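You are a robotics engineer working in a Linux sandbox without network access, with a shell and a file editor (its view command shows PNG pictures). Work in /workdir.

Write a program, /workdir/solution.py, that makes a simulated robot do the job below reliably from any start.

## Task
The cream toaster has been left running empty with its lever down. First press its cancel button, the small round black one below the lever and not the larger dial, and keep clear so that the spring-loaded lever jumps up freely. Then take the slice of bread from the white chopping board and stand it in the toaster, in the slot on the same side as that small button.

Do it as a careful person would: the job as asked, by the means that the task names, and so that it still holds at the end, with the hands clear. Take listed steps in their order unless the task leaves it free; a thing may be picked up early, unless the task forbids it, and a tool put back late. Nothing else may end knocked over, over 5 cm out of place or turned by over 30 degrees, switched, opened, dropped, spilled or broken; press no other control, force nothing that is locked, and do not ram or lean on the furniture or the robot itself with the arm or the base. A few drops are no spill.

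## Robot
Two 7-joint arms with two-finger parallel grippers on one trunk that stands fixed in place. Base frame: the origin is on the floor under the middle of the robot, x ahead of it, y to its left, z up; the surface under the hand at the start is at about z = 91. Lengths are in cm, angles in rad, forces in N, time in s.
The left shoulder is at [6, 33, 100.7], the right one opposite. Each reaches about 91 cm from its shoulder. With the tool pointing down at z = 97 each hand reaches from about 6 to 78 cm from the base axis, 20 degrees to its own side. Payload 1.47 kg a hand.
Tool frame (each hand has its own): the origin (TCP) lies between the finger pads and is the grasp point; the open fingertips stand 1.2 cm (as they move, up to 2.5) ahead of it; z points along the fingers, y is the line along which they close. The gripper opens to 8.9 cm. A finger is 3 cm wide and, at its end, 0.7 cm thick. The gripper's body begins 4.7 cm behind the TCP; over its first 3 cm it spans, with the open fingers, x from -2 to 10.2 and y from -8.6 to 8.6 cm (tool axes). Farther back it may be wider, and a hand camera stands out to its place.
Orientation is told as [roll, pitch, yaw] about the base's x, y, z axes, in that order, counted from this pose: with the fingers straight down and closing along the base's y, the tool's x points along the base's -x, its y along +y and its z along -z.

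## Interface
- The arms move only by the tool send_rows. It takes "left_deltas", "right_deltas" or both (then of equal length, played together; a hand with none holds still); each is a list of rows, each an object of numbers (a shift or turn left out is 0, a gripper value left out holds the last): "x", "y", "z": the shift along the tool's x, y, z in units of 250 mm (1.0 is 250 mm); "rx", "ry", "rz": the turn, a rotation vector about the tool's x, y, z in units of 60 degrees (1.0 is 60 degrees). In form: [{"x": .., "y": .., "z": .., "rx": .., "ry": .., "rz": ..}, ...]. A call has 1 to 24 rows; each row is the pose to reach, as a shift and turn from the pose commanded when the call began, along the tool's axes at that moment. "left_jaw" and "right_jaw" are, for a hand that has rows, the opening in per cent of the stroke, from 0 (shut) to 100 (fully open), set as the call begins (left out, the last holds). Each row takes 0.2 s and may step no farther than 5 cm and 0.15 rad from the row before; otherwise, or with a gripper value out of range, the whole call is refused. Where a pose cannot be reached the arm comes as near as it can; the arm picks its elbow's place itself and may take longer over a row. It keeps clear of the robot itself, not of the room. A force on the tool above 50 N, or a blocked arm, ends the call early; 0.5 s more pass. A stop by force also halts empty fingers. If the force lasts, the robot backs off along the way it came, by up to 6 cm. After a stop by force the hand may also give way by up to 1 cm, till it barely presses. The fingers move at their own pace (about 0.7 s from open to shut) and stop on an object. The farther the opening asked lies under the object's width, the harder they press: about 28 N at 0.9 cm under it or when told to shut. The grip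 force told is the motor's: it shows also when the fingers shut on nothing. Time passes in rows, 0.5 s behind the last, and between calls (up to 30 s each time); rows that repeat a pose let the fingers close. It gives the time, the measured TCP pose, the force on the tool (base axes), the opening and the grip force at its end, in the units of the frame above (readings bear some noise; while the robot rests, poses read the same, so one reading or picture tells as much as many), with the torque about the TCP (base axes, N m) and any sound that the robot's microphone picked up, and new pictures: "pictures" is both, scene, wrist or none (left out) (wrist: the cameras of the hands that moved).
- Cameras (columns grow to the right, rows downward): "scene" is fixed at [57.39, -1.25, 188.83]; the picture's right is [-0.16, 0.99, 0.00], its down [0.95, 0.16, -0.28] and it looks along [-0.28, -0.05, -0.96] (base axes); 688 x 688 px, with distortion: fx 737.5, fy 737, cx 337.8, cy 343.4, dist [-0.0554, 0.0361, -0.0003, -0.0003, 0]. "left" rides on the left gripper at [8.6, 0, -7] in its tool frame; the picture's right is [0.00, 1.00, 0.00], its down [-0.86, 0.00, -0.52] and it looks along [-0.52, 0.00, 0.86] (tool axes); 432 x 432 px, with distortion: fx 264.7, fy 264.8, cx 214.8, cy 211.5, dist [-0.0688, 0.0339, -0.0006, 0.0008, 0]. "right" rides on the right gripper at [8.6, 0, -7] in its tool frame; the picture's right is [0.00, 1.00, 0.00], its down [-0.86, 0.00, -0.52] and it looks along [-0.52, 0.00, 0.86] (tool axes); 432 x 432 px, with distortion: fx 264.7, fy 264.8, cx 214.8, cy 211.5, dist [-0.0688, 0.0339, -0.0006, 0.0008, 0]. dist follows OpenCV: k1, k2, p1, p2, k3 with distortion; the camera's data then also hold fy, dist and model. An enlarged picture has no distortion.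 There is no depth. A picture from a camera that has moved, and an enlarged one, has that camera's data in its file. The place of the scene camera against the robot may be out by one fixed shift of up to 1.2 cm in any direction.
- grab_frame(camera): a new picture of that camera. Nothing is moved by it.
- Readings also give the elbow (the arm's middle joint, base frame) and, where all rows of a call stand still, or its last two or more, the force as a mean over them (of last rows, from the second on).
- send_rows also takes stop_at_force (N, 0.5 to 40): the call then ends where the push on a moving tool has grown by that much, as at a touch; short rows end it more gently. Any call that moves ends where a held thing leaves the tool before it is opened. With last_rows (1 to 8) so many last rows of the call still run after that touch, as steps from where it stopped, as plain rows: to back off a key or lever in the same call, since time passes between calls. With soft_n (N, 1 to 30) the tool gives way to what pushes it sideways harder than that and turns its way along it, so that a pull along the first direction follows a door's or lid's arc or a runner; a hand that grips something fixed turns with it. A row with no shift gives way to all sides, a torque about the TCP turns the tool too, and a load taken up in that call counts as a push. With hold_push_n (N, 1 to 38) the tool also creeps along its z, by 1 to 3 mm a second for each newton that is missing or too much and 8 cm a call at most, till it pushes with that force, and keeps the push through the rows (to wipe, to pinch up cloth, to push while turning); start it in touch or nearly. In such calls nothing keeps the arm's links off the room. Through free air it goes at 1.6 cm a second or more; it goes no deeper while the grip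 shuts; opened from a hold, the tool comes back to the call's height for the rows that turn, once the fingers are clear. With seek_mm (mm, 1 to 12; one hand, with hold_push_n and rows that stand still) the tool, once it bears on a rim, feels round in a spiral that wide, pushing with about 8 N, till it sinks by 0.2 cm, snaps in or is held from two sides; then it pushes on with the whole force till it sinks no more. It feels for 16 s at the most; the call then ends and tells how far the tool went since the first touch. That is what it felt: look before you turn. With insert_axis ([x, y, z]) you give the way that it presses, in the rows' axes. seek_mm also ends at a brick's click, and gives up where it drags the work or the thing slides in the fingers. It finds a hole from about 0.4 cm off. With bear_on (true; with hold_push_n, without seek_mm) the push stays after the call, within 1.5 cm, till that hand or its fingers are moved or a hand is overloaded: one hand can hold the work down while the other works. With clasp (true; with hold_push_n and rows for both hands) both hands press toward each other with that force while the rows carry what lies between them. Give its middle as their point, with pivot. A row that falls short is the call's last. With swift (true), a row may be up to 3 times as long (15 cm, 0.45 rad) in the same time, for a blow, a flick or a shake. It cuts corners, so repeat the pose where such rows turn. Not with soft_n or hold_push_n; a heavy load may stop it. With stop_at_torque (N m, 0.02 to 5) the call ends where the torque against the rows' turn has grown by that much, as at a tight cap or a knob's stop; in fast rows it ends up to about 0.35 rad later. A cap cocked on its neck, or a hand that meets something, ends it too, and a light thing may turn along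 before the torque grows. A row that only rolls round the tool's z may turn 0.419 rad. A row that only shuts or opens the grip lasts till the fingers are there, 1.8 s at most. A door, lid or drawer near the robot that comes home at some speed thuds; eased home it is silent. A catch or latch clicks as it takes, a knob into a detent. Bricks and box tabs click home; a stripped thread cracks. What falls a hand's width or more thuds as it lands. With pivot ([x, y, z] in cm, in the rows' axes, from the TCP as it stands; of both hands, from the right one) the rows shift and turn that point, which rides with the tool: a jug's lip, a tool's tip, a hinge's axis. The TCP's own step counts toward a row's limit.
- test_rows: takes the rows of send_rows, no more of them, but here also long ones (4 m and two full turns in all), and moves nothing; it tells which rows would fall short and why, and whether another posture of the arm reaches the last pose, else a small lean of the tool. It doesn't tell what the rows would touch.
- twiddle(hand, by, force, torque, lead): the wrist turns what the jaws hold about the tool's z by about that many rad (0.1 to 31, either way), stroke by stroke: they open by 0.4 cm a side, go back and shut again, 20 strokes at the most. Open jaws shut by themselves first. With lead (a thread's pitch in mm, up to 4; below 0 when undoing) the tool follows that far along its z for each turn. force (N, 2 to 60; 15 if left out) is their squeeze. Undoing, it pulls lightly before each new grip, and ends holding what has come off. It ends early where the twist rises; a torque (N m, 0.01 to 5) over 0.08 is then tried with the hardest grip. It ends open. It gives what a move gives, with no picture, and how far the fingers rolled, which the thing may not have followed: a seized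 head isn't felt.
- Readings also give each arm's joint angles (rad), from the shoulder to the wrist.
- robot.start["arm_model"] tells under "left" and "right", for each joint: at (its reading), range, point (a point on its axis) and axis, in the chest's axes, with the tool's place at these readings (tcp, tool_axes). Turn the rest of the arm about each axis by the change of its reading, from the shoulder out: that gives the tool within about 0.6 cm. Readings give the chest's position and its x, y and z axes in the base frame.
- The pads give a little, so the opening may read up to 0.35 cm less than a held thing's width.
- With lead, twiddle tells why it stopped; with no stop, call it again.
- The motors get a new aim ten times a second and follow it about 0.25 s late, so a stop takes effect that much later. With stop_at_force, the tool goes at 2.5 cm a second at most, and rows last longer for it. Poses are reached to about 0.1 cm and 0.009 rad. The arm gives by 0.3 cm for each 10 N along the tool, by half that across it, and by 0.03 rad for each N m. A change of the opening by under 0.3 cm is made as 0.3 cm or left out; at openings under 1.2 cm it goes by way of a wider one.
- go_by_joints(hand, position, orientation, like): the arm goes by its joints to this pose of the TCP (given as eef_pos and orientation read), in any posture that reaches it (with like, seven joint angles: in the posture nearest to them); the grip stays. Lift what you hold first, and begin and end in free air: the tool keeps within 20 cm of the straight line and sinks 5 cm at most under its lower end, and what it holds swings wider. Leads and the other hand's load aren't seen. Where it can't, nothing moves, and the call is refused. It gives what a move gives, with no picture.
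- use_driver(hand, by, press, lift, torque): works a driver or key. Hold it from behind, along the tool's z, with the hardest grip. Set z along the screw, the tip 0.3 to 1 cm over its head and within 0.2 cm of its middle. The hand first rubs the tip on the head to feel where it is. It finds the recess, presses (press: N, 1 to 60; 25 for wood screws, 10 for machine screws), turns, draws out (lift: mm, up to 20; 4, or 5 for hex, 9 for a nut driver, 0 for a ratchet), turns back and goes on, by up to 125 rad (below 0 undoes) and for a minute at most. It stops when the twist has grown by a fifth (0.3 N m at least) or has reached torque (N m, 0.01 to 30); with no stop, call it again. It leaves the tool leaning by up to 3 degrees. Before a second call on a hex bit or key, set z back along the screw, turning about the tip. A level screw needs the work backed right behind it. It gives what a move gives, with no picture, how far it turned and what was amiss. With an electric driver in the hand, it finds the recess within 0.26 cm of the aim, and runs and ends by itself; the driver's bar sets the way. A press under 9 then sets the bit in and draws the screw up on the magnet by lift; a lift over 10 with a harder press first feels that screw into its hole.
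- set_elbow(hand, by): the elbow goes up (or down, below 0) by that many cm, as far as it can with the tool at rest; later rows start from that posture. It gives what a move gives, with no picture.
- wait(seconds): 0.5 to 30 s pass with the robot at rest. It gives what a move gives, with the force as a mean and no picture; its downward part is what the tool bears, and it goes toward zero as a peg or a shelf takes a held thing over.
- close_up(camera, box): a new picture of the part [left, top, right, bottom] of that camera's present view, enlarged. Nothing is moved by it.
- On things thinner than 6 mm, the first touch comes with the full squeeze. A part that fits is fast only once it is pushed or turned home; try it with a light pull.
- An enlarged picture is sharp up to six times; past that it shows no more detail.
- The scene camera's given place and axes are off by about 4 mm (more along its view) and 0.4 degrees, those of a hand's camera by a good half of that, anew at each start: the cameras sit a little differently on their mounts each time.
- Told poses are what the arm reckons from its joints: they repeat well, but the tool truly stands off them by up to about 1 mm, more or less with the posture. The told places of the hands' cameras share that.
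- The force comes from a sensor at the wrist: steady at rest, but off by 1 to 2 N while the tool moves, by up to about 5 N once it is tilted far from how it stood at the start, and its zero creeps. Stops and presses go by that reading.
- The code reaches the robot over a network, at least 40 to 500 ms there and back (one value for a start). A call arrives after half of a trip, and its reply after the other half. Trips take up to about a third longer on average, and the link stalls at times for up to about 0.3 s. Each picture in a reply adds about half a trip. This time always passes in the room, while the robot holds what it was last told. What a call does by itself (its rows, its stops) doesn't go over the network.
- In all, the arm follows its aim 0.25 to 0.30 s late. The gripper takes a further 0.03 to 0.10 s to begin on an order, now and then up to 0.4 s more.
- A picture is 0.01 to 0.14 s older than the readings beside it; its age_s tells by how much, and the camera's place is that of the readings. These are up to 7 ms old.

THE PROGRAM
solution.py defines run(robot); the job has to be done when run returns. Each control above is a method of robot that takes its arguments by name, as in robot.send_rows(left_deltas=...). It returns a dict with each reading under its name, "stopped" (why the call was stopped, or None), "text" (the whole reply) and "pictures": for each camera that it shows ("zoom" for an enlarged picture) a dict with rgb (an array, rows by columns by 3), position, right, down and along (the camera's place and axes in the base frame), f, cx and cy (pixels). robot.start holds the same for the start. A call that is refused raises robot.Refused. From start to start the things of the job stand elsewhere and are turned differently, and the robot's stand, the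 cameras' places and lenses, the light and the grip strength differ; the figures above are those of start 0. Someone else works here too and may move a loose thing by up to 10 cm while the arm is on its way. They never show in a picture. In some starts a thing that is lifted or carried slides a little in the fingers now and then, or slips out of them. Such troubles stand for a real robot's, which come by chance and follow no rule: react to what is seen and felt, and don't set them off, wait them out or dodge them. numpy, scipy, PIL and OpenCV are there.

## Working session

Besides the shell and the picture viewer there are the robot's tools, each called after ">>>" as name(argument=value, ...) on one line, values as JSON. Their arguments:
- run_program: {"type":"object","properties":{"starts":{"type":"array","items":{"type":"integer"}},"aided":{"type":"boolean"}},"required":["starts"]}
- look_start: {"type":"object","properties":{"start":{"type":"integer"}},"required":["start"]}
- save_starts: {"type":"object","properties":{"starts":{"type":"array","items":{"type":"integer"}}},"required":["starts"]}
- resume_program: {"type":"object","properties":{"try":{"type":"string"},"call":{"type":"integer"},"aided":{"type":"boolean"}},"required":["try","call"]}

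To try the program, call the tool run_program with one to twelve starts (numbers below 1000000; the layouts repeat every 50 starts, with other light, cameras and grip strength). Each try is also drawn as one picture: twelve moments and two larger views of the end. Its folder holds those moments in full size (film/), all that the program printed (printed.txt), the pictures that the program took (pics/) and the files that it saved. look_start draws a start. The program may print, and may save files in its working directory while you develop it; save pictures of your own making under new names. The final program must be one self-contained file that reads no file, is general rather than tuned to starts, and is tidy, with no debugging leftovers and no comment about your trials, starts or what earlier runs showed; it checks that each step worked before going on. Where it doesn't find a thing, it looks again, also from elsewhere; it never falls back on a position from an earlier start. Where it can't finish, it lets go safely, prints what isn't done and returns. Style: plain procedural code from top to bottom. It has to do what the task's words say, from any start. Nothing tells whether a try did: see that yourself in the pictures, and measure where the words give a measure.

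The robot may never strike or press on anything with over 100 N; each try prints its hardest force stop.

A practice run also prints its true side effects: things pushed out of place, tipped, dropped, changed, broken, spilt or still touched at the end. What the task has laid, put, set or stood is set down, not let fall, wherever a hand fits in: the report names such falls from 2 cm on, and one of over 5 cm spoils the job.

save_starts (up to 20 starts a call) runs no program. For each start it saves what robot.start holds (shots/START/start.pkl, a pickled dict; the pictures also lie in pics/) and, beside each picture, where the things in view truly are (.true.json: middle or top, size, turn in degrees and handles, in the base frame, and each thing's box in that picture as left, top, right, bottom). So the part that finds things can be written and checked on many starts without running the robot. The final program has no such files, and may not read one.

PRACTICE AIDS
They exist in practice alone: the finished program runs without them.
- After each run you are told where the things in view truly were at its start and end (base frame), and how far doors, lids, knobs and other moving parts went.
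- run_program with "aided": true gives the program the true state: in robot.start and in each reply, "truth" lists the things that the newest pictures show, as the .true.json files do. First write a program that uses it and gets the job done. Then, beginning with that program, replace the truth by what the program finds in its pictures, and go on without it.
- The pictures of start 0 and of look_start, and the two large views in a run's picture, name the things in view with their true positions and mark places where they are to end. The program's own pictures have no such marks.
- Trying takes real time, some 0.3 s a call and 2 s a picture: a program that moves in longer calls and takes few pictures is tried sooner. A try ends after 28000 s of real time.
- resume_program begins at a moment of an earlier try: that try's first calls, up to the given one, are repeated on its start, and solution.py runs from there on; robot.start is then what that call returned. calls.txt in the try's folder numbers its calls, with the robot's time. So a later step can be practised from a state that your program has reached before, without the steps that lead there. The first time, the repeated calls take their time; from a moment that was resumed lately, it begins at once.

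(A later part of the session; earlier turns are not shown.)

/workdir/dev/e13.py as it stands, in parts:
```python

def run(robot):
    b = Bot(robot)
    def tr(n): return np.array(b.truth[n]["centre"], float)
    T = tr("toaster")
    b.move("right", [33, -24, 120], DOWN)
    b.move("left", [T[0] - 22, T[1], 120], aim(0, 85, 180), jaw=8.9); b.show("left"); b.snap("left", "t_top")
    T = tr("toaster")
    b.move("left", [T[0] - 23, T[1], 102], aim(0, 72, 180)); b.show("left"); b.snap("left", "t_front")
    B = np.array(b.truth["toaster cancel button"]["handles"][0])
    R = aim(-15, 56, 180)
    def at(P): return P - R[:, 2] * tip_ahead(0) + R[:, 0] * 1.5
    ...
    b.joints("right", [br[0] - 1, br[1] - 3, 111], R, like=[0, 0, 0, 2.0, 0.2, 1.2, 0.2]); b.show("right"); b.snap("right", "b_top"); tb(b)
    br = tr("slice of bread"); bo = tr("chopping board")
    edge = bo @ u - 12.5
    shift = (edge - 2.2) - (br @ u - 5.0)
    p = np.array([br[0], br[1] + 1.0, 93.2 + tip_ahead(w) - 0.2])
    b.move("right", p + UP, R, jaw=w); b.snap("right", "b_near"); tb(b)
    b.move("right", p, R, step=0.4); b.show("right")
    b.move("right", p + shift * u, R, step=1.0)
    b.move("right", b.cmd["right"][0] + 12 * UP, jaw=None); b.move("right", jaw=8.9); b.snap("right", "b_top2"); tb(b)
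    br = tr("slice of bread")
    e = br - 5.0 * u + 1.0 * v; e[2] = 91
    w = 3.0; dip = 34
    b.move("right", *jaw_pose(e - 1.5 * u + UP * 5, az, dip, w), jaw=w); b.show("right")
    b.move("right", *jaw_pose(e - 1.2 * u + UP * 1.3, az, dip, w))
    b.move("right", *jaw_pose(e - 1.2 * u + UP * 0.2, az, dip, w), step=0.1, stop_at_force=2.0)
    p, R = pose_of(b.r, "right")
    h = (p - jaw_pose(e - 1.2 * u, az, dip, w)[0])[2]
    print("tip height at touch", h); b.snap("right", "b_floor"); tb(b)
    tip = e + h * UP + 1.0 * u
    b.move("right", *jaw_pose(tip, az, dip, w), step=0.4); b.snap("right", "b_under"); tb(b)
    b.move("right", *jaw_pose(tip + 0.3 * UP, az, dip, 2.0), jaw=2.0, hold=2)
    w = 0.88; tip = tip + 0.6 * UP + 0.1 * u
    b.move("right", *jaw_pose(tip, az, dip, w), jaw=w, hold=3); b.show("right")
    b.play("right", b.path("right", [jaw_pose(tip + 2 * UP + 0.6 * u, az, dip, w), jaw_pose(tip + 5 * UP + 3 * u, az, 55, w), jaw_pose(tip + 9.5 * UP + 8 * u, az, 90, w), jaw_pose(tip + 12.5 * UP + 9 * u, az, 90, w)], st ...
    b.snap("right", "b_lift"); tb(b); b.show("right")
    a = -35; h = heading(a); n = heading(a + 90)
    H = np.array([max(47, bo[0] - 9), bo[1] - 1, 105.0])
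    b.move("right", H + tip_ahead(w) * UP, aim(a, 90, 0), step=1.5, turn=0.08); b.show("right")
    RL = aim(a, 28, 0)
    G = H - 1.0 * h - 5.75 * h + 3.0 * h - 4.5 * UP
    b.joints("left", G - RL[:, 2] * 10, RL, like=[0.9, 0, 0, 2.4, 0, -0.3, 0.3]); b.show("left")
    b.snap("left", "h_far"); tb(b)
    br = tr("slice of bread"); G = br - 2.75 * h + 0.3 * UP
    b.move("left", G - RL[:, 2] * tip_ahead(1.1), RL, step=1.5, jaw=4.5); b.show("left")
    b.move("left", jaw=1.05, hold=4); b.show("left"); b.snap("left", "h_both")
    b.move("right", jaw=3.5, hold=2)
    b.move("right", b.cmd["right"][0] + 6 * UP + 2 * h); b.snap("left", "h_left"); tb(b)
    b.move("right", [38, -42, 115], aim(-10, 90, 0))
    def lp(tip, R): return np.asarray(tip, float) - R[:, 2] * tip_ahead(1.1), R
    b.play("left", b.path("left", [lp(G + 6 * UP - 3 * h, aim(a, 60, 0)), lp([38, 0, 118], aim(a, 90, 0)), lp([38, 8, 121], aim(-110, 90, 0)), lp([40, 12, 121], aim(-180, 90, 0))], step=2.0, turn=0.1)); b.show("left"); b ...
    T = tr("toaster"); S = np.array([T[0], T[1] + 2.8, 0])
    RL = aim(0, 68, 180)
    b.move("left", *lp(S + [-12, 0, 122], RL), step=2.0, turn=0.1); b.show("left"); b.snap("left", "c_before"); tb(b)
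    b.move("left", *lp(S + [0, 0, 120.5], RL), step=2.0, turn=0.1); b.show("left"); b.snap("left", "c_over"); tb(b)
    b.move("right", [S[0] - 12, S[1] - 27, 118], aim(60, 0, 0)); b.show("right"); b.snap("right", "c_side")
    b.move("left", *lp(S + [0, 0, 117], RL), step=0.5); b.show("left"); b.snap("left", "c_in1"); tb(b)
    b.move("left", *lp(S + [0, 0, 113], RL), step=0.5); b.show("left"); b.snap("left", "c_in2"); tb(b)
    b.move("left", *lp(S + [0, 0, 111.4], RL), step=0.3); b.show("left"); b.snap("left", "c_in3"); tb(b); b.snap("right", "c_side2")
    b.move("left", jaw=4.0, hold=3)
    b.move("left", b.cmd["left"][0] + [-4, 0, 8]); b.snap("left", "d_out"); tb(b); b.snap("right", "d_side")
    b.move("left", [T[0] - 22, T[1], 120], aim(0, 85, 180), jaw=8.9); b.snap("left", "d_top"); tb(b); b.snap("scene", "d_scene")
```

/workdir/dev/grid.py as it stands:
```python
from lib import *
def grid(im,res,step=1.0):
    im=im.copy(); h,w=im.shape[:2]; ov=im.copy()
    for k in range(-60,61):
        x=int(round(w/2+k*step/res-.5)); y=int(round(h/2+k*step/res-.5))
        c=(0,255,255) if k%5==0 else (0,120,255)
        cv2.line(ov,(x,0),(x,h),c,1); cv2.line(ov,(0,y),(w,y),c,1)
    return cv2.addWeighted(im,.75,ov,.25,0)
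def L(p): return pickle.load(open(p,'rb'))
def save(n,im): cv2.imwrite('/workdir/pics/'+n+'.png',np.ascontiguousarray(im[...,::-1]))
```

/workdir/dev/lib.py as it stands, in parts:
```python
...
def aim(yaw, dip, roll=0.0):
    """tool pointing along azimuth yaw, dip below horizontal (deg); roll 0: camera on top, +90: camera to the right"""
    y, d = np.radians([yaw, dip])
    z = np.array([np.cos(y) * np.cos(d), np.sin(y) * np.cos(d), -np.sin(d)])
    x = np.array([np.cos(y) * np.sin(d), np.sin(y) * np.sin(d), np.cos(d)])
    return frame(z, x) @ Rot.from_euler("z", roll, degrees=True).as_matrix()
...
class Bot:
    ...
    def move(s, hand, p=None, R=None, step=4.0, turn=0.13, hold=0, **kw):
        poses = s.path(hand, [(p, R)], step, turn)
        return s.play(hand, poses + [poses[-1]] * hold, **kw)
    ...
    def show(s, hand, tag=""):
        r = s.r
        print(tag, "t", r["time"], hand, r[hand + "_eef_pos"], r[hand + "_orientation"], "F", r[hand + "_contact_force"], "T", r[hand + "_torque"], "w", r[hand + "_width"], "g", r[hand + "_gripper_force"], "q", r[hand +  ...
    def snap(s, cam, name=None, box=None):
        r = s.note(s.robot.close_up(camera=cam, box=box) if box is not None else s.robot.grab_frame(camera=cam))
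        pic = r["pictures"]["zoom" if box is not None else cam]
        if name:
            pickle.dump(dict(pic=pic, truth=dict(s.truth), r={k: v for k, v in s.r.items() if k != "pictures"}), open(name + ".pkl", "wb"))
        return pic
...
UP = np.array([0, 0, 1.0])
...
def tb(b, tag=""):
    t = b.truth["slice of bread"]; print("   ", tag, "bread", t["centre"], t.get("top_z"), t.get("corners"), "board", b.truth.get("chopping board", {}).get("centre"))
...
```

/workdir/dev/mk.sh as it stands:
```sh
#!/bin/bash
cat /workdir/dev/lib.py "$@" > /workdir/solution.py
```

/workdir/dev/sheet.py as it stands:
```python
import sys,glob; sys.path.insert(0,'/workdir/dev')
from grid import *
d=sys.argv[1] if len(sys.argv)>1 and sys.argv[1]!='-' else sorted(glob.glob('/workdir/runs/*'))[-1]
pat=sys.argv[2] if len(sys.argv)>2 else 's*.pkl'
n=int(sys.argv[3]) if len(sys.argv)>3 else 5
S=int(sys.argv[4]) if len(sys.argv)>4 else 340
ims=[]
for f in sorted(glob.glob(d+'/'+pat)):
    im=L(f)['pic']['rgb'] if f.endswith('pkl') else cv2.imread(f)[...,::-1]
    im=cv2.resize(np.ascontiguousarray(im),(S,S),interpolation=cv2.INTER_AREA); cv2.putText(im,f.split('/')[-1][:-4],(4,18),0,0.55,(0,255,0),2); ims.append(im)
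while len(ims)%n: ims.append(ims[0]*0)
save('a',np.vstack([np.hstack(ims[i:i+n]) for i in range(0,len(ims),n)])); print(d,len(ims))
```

>>> run_program(starts=[6], aided=true)

```text
start 6: the program ran to its end; ended at 103 s after 68 calls; force stops 0; side effects: none; picture: runs/017_start6/film.png
truly, at the start (base frame, cm): toaster cancel button middle [44.5, 23.0, 94.8], slid to -0.0 (shut 0.0, open 0.2); slice of bread middle [47.6, -5.9, 92.6]; left toaster slot top [58.2, 22.8, 95.5], turned 0.0 degrees; toaster browning dial middle [44.1, 17.0, 94.8], turned to 100.0 degrees (shut 0.0, open 250.0); chopping board middle [57.5, -5.9, 91.4], turned 87.0 degrees; toaster lever middle [55.1, 20.0, 96.1], slid to 7.52 (shut 0.0, open 7.6); toaster middle [58.2, 20.0, 100.5], turned -90.0 degrees
truly, at the end (base frame, cm): toaster cancel button middle [44.5, 23.0, 94.8], slid to -0.0 (shut 0.0, open 0.2); slice of bread middle [57.4, 22.1, 108.4]; toaster lever middle [55.1, 20.0, 103.6], slid to -0.0 (shut 0.0, open 7.6); toaster browning dial middle [44.1, 17.0, 94.8], turned to 100.0 degrees (shut 0.0, open 250.0); chopping board middle [57.5, -5.9, 91.4], turned 87.0 degrees; toaster middle [58.2, 20.0, 100.5], turned -90.0 degrees
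truly, parts that move: toaster cancel button slides from 0 (shut) to 2 (open) mm: -0 at the start, -0 to 1.3 on the way, -0 at the end; toaster browning dial turns from 0 (shut) to 250 (open) degrees: 100 at the start, 100 to 100 on the way, 100 at the end; toaster lever slides from 0 (shut) to 76 (open) mm: 75.2 at the start, -0 to 75.2 on the way, -0 at the end
 [47.9, -6.3, 100.0] 106.0 [[43.0, -3.4, 98.9], [51.8, -10.8, 102.8], [52.6, -10.0, 102.9], [43.6, -2.4, 98.1]] board [57.5, -5.9, 91.4]
 t 78.5 left [39.94, 11.88, 123.52] [-0.002, -0.002, 0.002] F [-0.3, -0.3, -0.4] T [0.03, -0.05, -0.01] w 1.08 g 1.1 q [0.054, -0.122, 0.44, 1.372, 0.054, 1.878, -2.632]
     bread [39.0, 11.9, 118.1] 124.8 [[32.7, 12.0, 116.0], [45.4, 10.7, 118.9], [45.5, 11.8, 118.9], [32.9, 13.2, 116.0]] board [57.5, -5.9, 91.4]
 t 81.2 left [45.19, 22.72, 124.42] [0.002, -0.38, 0.0] F [-0.3, -0.2, -0.6] T [0.02, -0.06, 0.01] w 1.08 g 1.3 q [-0.051, -0.438, 0.25, 1.77, 0.031, 1.422, -2.944]
     bread [46.1, 22.6, 119.0] 125.1 [[40.9, 22.6, 115.0], [51.9, 21.5, 121.9], [52.0, 22.6, 121.9], [41.0, 23.8, 115.0]] board [57.5, -5.9, 91.4]
 t 83.7 left [57.25, 22.72, 122.95] [0.002, -0.38, -0.002] F [-0.3, -0.3, -0.2] T [0.03, -0.05, 0.01] w 1.08 g 1.4 q [-0.056, -0.059, 0.276, 1.477, -0.068, 1.353, -2.916]
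     bread [58.1, 22.7, 117.4] 123.6 [[52.8, 22.7, 113.5], [63.9, 21.5, 120.3], [64.1, 22.6, 120.3], [53.0, 24.0, 113.5]] board [57.5, -5.9, 91.4]
 t 88.7 right [46.11, -4.29, 117.99] [-3.054, 1.571, 1.134] F [0.8, -0.1, -0.1] T [0.02, -0.02, 0.15] w 3.47 g 0.1 q [1.834, -1.075, -1.063, 2.667, 0.119, -0.429, -0.986]
 t 91.2 left [57.23, 22.73, 119.41] [0.002, -0.38, -0.002] F [-0.5, -0.4, -0.5] T [0.04, -0.06, 0.02] w 1.08 g 1.1 q [-0.054, -0.105, 0.267, 1.628, -0.058, 1.241, -2.918]
     bread [58.1, 22.7, 113.9] 120.1 [[52.8, 22.7, 110.0], [63.9, 21.5, 116.8], [64.0, 22.6, 116.8], [52.9, 23.9, 110.0]] board [57.5, -5.9, 91.4]
 t 93.9 left [57.26, 22.72, 115.39] [0.002, -0.38, -0.002] F [-0.4, -0.3, -0.4] T [0.04, -0.06, 0.01] w 1.08 g 1.1 q [-0.051, -0.131, 0.26, 1.773, -0.051, 1.124, -2.916]
     bread [58.1, 22.7, 109.9] 116.0 [[52.8, 22.7, 105.9], [63.9, 21.5, 112.8], [64.1, 22.6, 112.8], [53.0, 23.9, 106.0]] board [57.5, -5.9, 91.4]
 t 96.2 left [57.26, 22.77, 113.8] [0.002, -0.38, -0.002] F [-0.3, -0.4, 0.0] T [0.07, -0.04, 0.02] w 1.08 g 1.3 q [-0.049, -0.138, 0.258, 1.826, -0.051, 1.077, -2.915]
     bread [58.2, 22.7, 108.6] 114.5 [[52.9, 22.8, 104.5], [64.0, 21.5, 111.6], [64.1, 22.6, 111.6], [53.0, 24.0, 104.5]] board [57.5, -5.9, 91.4]
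     bread [57.4, 22.1, 108.4] 114.1 [[51.9, 20.8, 111.9], [62.8, 20.9, 112.0], [62.3, 22.7, 104.5], [52.8, 23.8, 104.0]] board [57.5, -5.9, 91.4]
     bread [57.4, 22.1, 108.4] 114.1 [[51.9, 20.8, 111.9], [62.8, 20.9, 112.0], [62.3, 22.7, 104.5], [52.8, 23.8, 104.0]] board [57.5, -5.9, 91.4]
```

```bash
cd /workdir; cat runs/017_start6/printed.txt | cut -c1-260 | head -40; python3 dev/sheet.py - '[tbh]_*.pkl' 4 400; cp pics/a.png pics/b.png;  python3 dev/sheet.py - '[cd]_*.pkl' 4 400
```

```text
 t 4.1 left [36.22, 19.97, 119.98] [0.006, -0.085, 0.002] F [0.1, -0.2, 0.3] T [0.04, 0.01, 0.0] w 8.87 g 0.1 q [1.091, -0.529, -0.401, 1.815, -0.264, 1.751, -2.464]
 t 6.2 left [35.19, 19.95, 102.04] [0.001, -0.312, 0.002] F [-0.1, 0.1, 0.3] T [-0.01, 0.0, -0.01] w 8.87 g 0.1 q [0.99, -0.848, -0.354, 2.602, -0.517, 1.155, -2.257]
  ! left stopped: stopped in row 12 (left hand): the force on the tool changed by as muc off 0.68 ['heard: pop, click']
.698, -6.283]
chest position: [0.0, -0.0, 100.71]
chest axes: [[1.0, 0.0, 0.0001], [0.0, 1.0, 0.0], [-0.0001, 0.0, 1.0]]
heard: pop, click
stopped in row 12 (left hand): the force on the tool changed by as much as was asked; the commanded pose now lies on the row's line, as far along as the tool got
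 t 12.4 left [41.91, 23.65, 95.93] [0.0, -0.593, -0.264] F [-2.8, 0.2, 0.5] T [0.02, 0.02, 0.02] w 0.0 g 22.0 q [0.857, -0.852, -0.689, 2.847, -0.97, 0.569, -2.477]
[ 0.12688802 -0.02439811 -0.05063341]
lever -0.0
 t 23.0 right [46.64, -8.89, 111.07] [0.004, -0.004, 3.089] F [0.1, -0.1, -0.1] T [0.02, 0.01, 0.01] w 8.87 g 0.0 q [0.384, -0.005, 0.15, 1.634, 0.0, 1.517, 0.588]
     bread [47.6, -5.9, 92.6] 93.2 [[43.0, -0.8, 92.9], [42.7, -10.6, 92.6], [52.9, -10.2, 93.0], [52.7, -1.3, 92.9]] board [57.5, -5.9, 91.4]
     bread [47.6, -5.9, 92.6] 93.2 [[43.0, -0.8, 92.9], [42.7, -10.6, 92.6], [52.9, -10.2, 93.0], [52.7, -1.3, 92.9]] board [57.5, -5.9, 91.4]
 t 26.6 right [47.63, -4.83, 95.54] [0.0, 0.006, 3.088] F [0.2, -0.1, 1.5] T [0.01, 0.02, 0.0] w 3.01 g 0.0 q [0.417, 0.117, 0.187, 1.937, -0.028, 1.084, 0.67]
     bread [47.1, -14.9, 92.5] 93.2 [[42.5, -9.8, 92.9], [42.2, -19.6, 92.4], [52.4, -19.2, 93.0], [52.2, -10.3, 92.9]] board [57.5, -5.9, 91.4]
 t 35.2 right [47.72, -22.61, 98.48] [-0.984, 0.002, 3.091] F [0.6, 0.7, -0.3] T [-0.02, 0.04, 0.1] w 2.95 g 0.0 q [0.176, -0.07, -0.377, 2.283, 0.99, 1.319, -0.616]
  ! right stopped: stopped in row 8 (right hand): the force on the tool changed by as muc off 0.52 []
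tip height at touch 0.7112250873737764
     bread [47.1, -14.9, 92.5] 93.2 [[42.5, -9.8, 92.9], [42.2, -19.6, 92.4], [52.4, -19.2, 93.0], [52.2, -10.3, 92.9]] board [57.5, -5.9, 91.4]
     bread [47.1, -14.8, 92.5] 93.2 [[42.5, -9.8, 92.9], [42.2, -19.5, 92.5], [52.4, -19.1, 93.0], [52.2, -10.2, 92.9]] board [57.5, -5.9, 91.4]
 t 44.0 right [47.69, -20.71, 94.03] [-0.977, -0.003, 3.091] F [0.8, 0.6, -0.3] T [0.03, 0.06, 0.14] w 0.36 g 5.9 q [0.201, 0.003, -0.346, 2.332, 1.065, 1.237, -0.702]
     bread [47.6, -9.1, 100.5] 106.0 [[41.8, -8.6, 98.8], [41.9, -10.2, 102.1], [53.1, -10.5, 103.8], [53.1, -7.9, 97.0]] board [57.5, -5.9, 91.4]
 t 51.0 right [48.31, -9.49, 107.27] [-0.003, 0.0, 3.088] F [0.7, -0.1, -0.9] T [0.02, 0.09, 0.0] w 0.29 g 5.4 q [0.384, 0.016, 0.122, 1.721, 0.002, 1.403, 0.562]
 t 53.5 right [48.43, -6.94, 107.47] [-0.004, 0.0, 2.534] F [0.6, 0.0, -0.7] T [-0.01, 0.08, 0.01] w 0.29 g 4.6 q [0.415, 0.065, 0.14, 1.658, -0.007, 1.417, 1.164]
 t 57.5 left [38.19, 0.37, 105.2] [0.005, 1.083, 2.534] F [0.0, -0.2, 0.0] T [0.01, 0.0, 0.01] w 8.87 g 0.1 q [0.36, -0.548, 0.559, 2.829, 0.281, -0.255, 0.087]
     bread [48.0, -6.2, 100.7] 106.2 [[42.7, -4.1, 102.3], [52.1, -10.3, 104.0], [53.4, -8.2, 97.2], [43.4, -2.8, 98.9]] board [57.5, -5.9, 91.4]
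 t 59.6 left [43.97, -3.45, 102.21] [0.003, 1.079, 2.532] F [0.0, -0.2, -0.1] T [0.01, -0.01, 0.01] w 4.52 g 0.2 q [-0.049, -0.209, 0.937, 2.639, 0.361, -0.431, -0.052]
 t 61.8 left [43.97, -3.34, 102.21] [0.003, 1.079, 2.534] F [-0.3, 0.0, 0.1] T [0.0, -0.02, 0.0] w 1.08 g 1.6 q [-0.042, -0.213, 0.929, 2.642, 0.356, -0.431, -0.047]
     bread [47.9, -6.3, 100.0] 106.0 [[43.0, -3.4, 98.9], [51.8, -10.8, 102.8], [52.6, -10.0, 102.9], [43.6, -2.4, 98.1]] board [57.5, -5.9, 91.4]
 t 78.5 left [39.94, 11.88, 123.52] [-0.002, -0.002, 0.002] F [-0.3, -0.3, -0.4] T [0.03, -0.05, -0.01] w 1.08 g 1.1 q [0.054, -0.122, 0.44, 1.372, 0.054, 1.878, -2.632]
     bread [39.0, 11.9, 118.1] 124.8 [[32.7, 12.0, 116.0], [45.4, 10.7, 118.9], [45.5, 11.8, 118.9], [32.9, 13.2, 116.0]] board [57.5, -5.9, 91.4]
 t 81.2 left [45.19, 22.72, 124.42] [0.002, -0.38, 0.0] F [-0.3, -0.2, -0.6] T [0.02, -0.06, 0.01] w 1.08 g 1.3 q [-0.051, -0.438, 0.25, 1.77, 0.031, 1.422, -2.944]
     bread [46.1, 22.6, 119.0] 125.1 [[40.9, 22.6, 115.0], [51.9, 21.5, 121.9], [52.0, 22.6, 121.9], [41.0, 23.8, 115.0]] board [57.5, -5.9, 91.4]
 t 83.7 left [57.25, 22.72, 122.95] [0.002, -0.38, -0.002] F [-0.3, -0.3, -0.2] T [0.03, -0.05, 0.01] w 1.08 g 1.4 q [-0.056, -0.059, 0.276, 1.477, -0.068, 1.353, -2.916]
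     bread [58.1, 22.7, 117.4] 123.6 [[52.8, 22.7, 113.5], [63.9, 21.5, 120.3], [64.1, 22.6, 120.3], [53.0, 24.0, 113.5]] board [57.5, -5.9, 91.4]
 t 88.7 right [46.11, -4.29, 117.99] [-3.054, 1.571, 1.134] F [0.8, -0.1, -0.1] T [0.02, -0.02, 0.15] w 3.47 g 0.1 q [1.834, -1.075, -1.063, 2.667, 0.119, -0.429, -0.986]
 t 91.2 left [57.23, 22.73, 119.41] [0.002, -0.38, -0.002] F [-0.5, -0.4, -0.5] T [0.04, -0.06, 0.02] w 1.08 g 1.1 q [-0.054, -0.105, 0.267, 1.628, -0.058, 1.241, -2.918]
     bread [58.1, 22.7, 113.9] 120.1 [[52.8, 22.7, 110.0], [63.9, 21.5, 116.8], [64.0, 22.6, 116.8], [52.9, 23.9, 110.0]] board [57.5, -5.9, 91.4]
 t 93.9 left [57.26, 22.72, 115.39] [0.002, -0.38, -0.002] F [-0.4, -0.3, -0.4] T [0.04, -0.06, 0.01] w 1.08 g 1.1 q [-0.051, -0.131, 0.26, 1.773, -0.051, 1.124, -2.916]
/workdir/runs/017_start6 16
/workdir/runs/017_start6 12
```

View /workdir/pics/b.png

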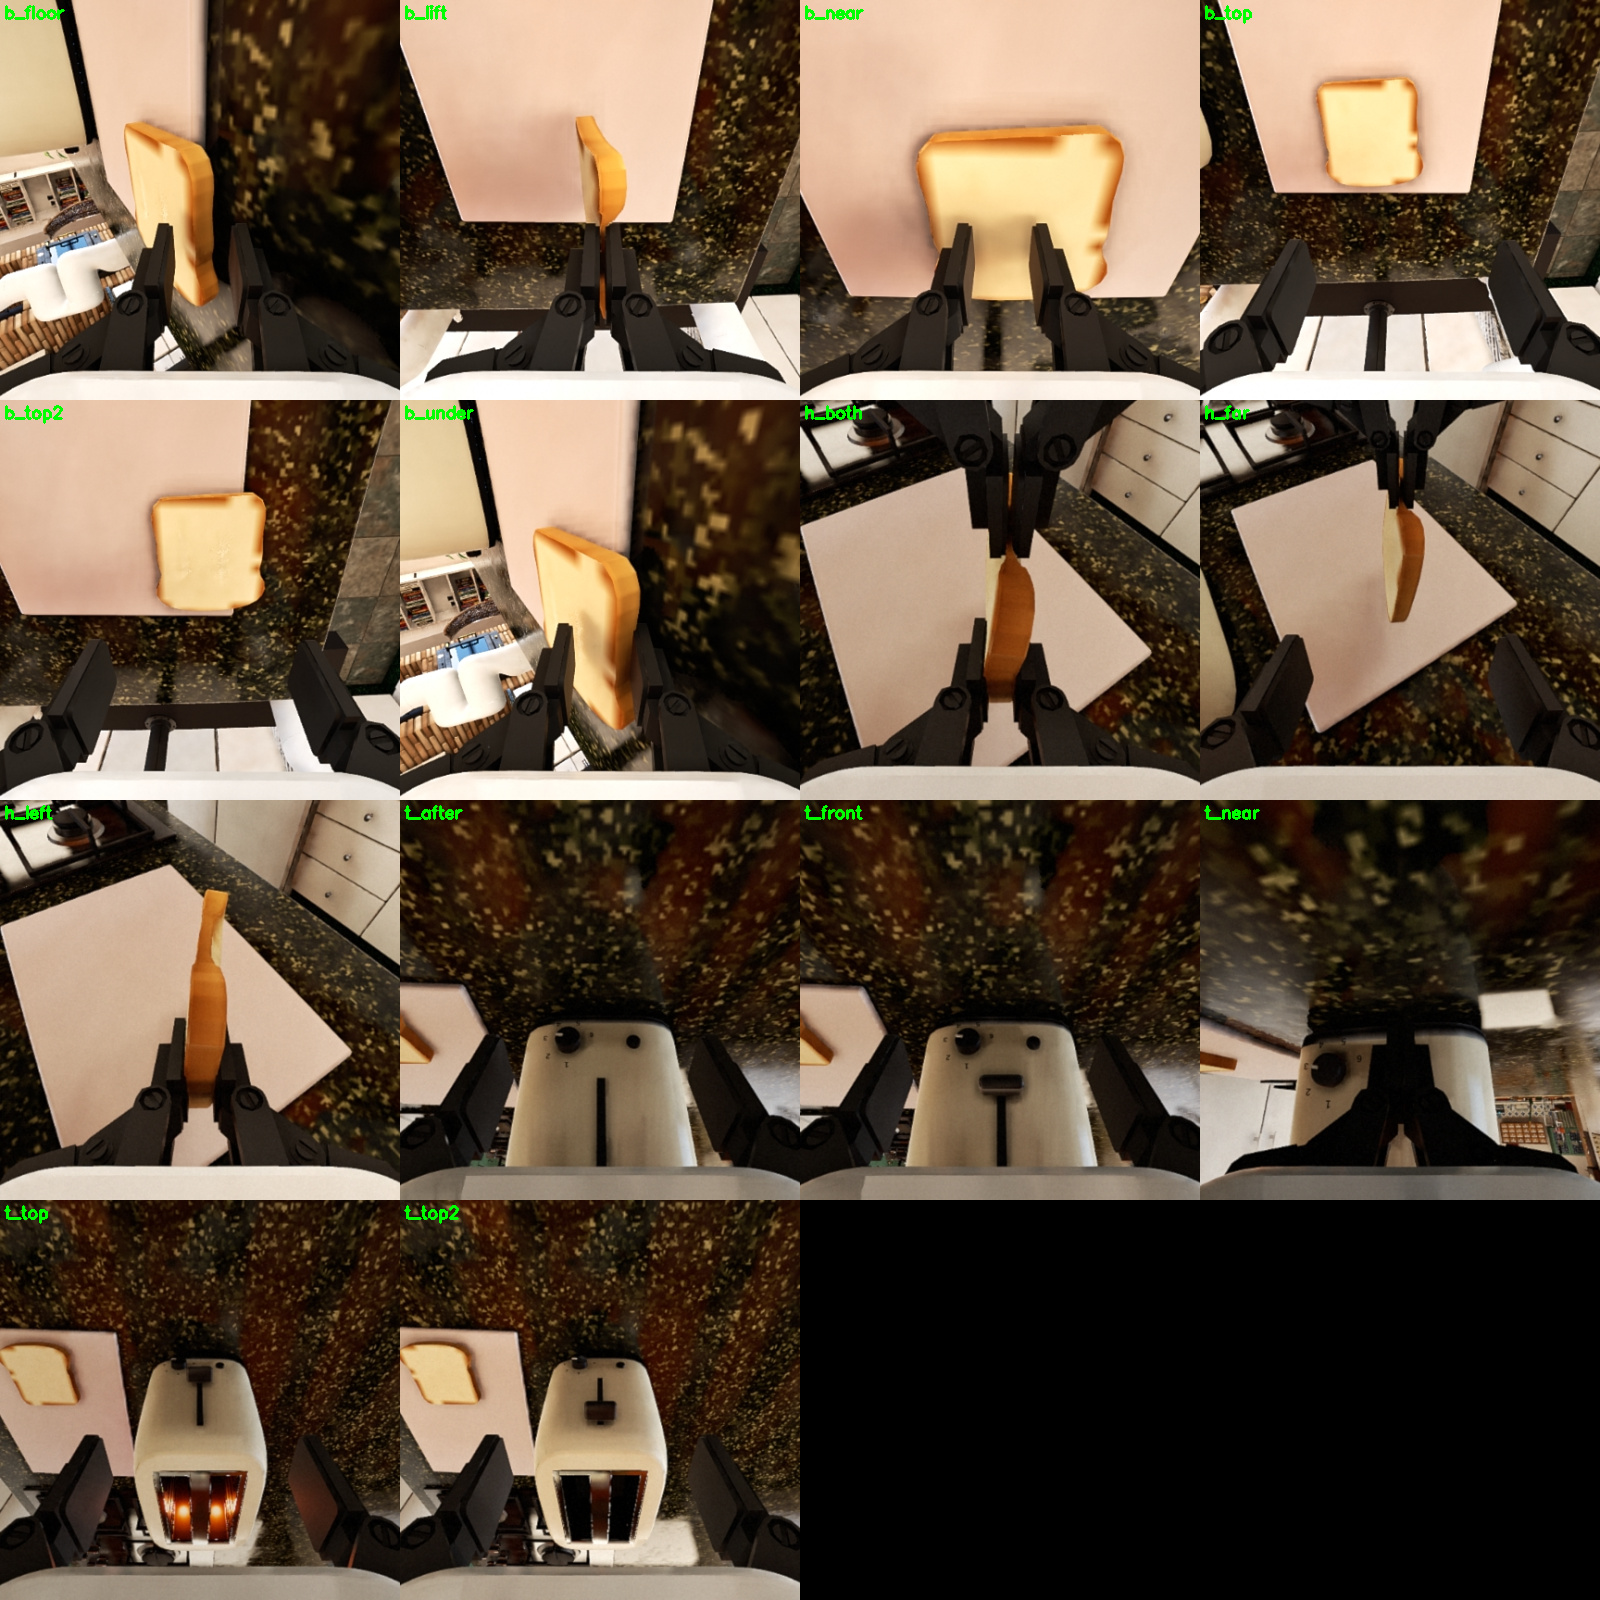

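View /workdir/pics/a.png

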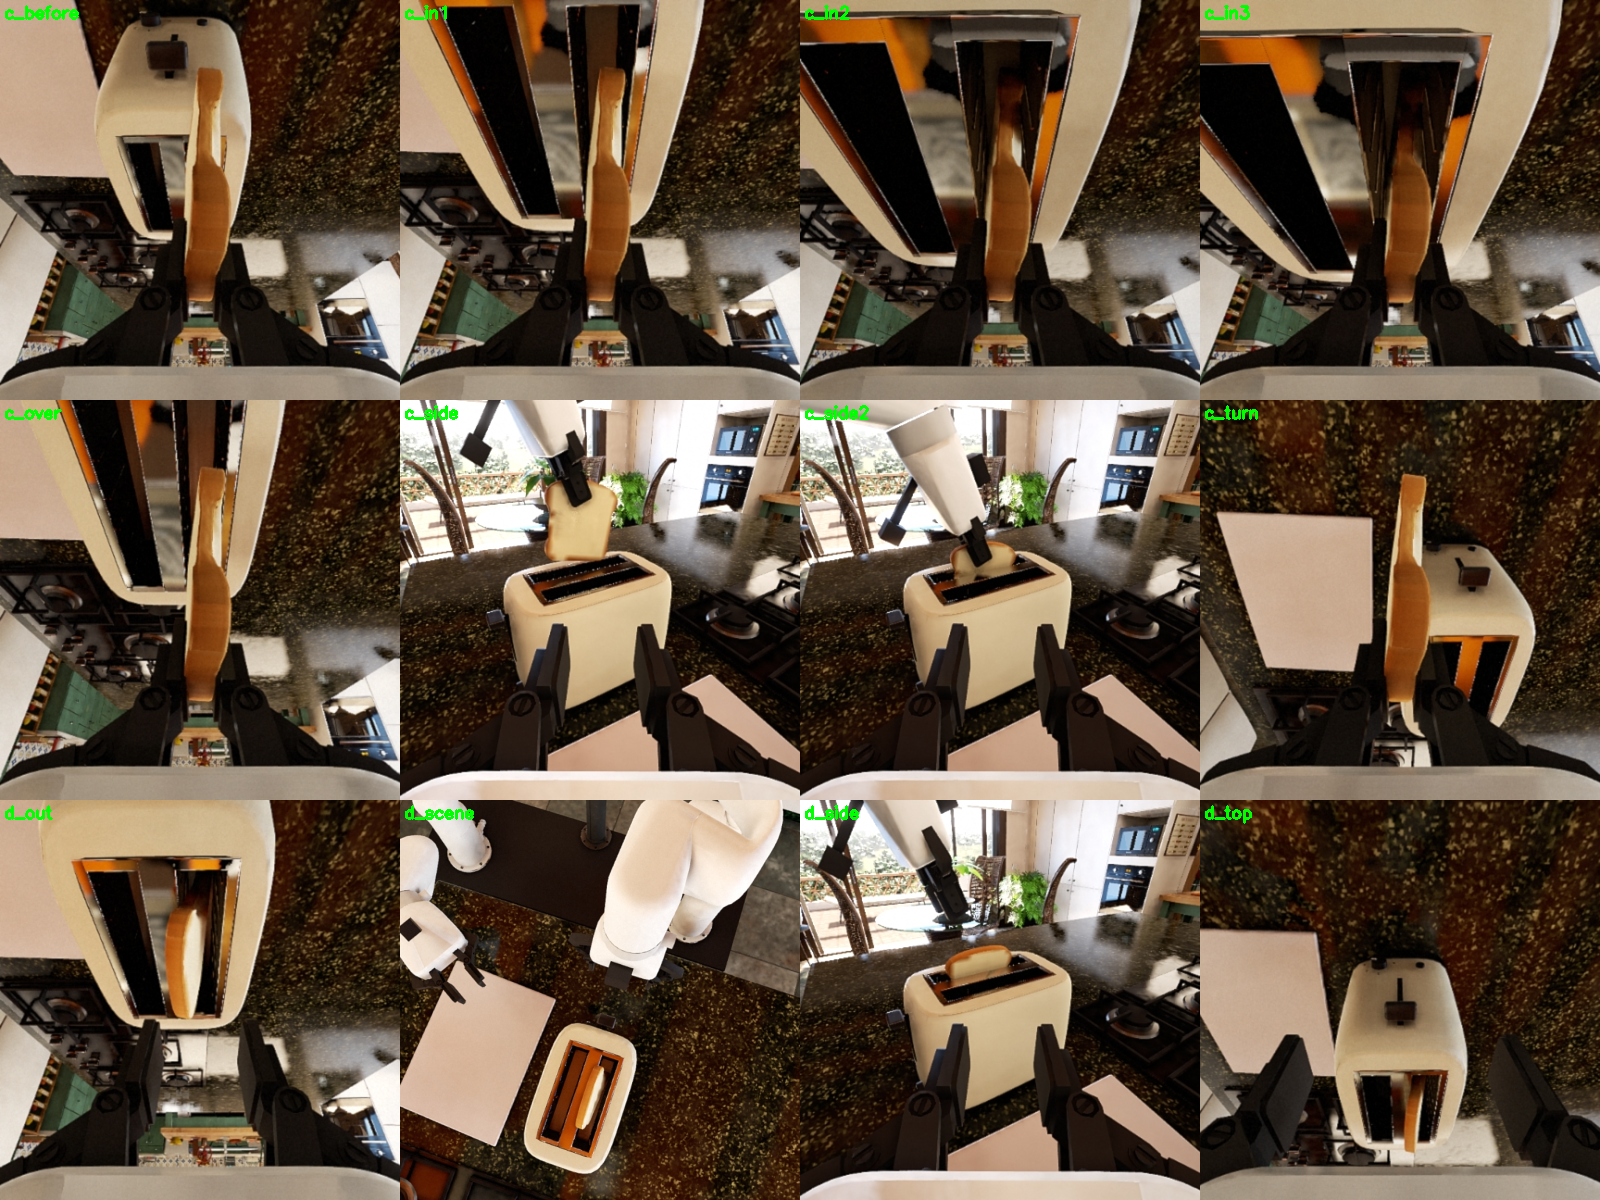

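```bash
cd /workdir; python3 - <<'E'
s=open('dev/e13.py').read()
s=s.replace('w = 0.88; tip','w = 1.0; tip').replace('tip = e + h * UP + 1.0 * u','tip = e + h * UP + 1.1 * u')
s=s.replace('b.move("right", [38, -42, 115], aim(-10, 90, 0))','b.move("right", [38, -42, 115], aim(-10, 90, 0)); b.show("left")')
s=s.replace('S + [-12, 0, 122]','S + [-11, 0, 122.5]').replace('S + [0, 0, 120.5]','S + [-0.5, 0, 121.5]').replace('S + [0, 0, 11','S + [-0.5, 0, 11')
s=s.replace('    b.move("right", [S[0] - 12, S[1] - 27, 118], aim(60, 0, 0)); b.show("right"); b.snap("right", "c_side")\n','')
s=s.replace('; b.snap("right", "c_side2")','').replace('; b.snap("right", "d_side")','')
s=s.replace('''    b.move("left", *lp(S + [-0.5, 0, 113], RL), step=0.5); b.show("left"); b.snap("left", "c_in2"); tb(b)\n''','').replace('111.4], RL), step=0.3','111.4], RL), step=0.6')
s=s.replace('b.move("right", b.cmd["right"][0] + 12 * UP, jaw=None); b.move("right", jaw=8.9)','b.move("right", b.cmd["right"][0] + 12 * UP)')
s=s.replace('def run(robot):\n    b = Bot(robot)','def run(robot):\n    b = Bot(robot)\n    t0 = time.time()')
s+='    print("real", time.time() - t0)\n'
open('dev/e14.py','w').write(s)
E
dev/mk.sh dev/e14.py
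```

```text
(no output)
```

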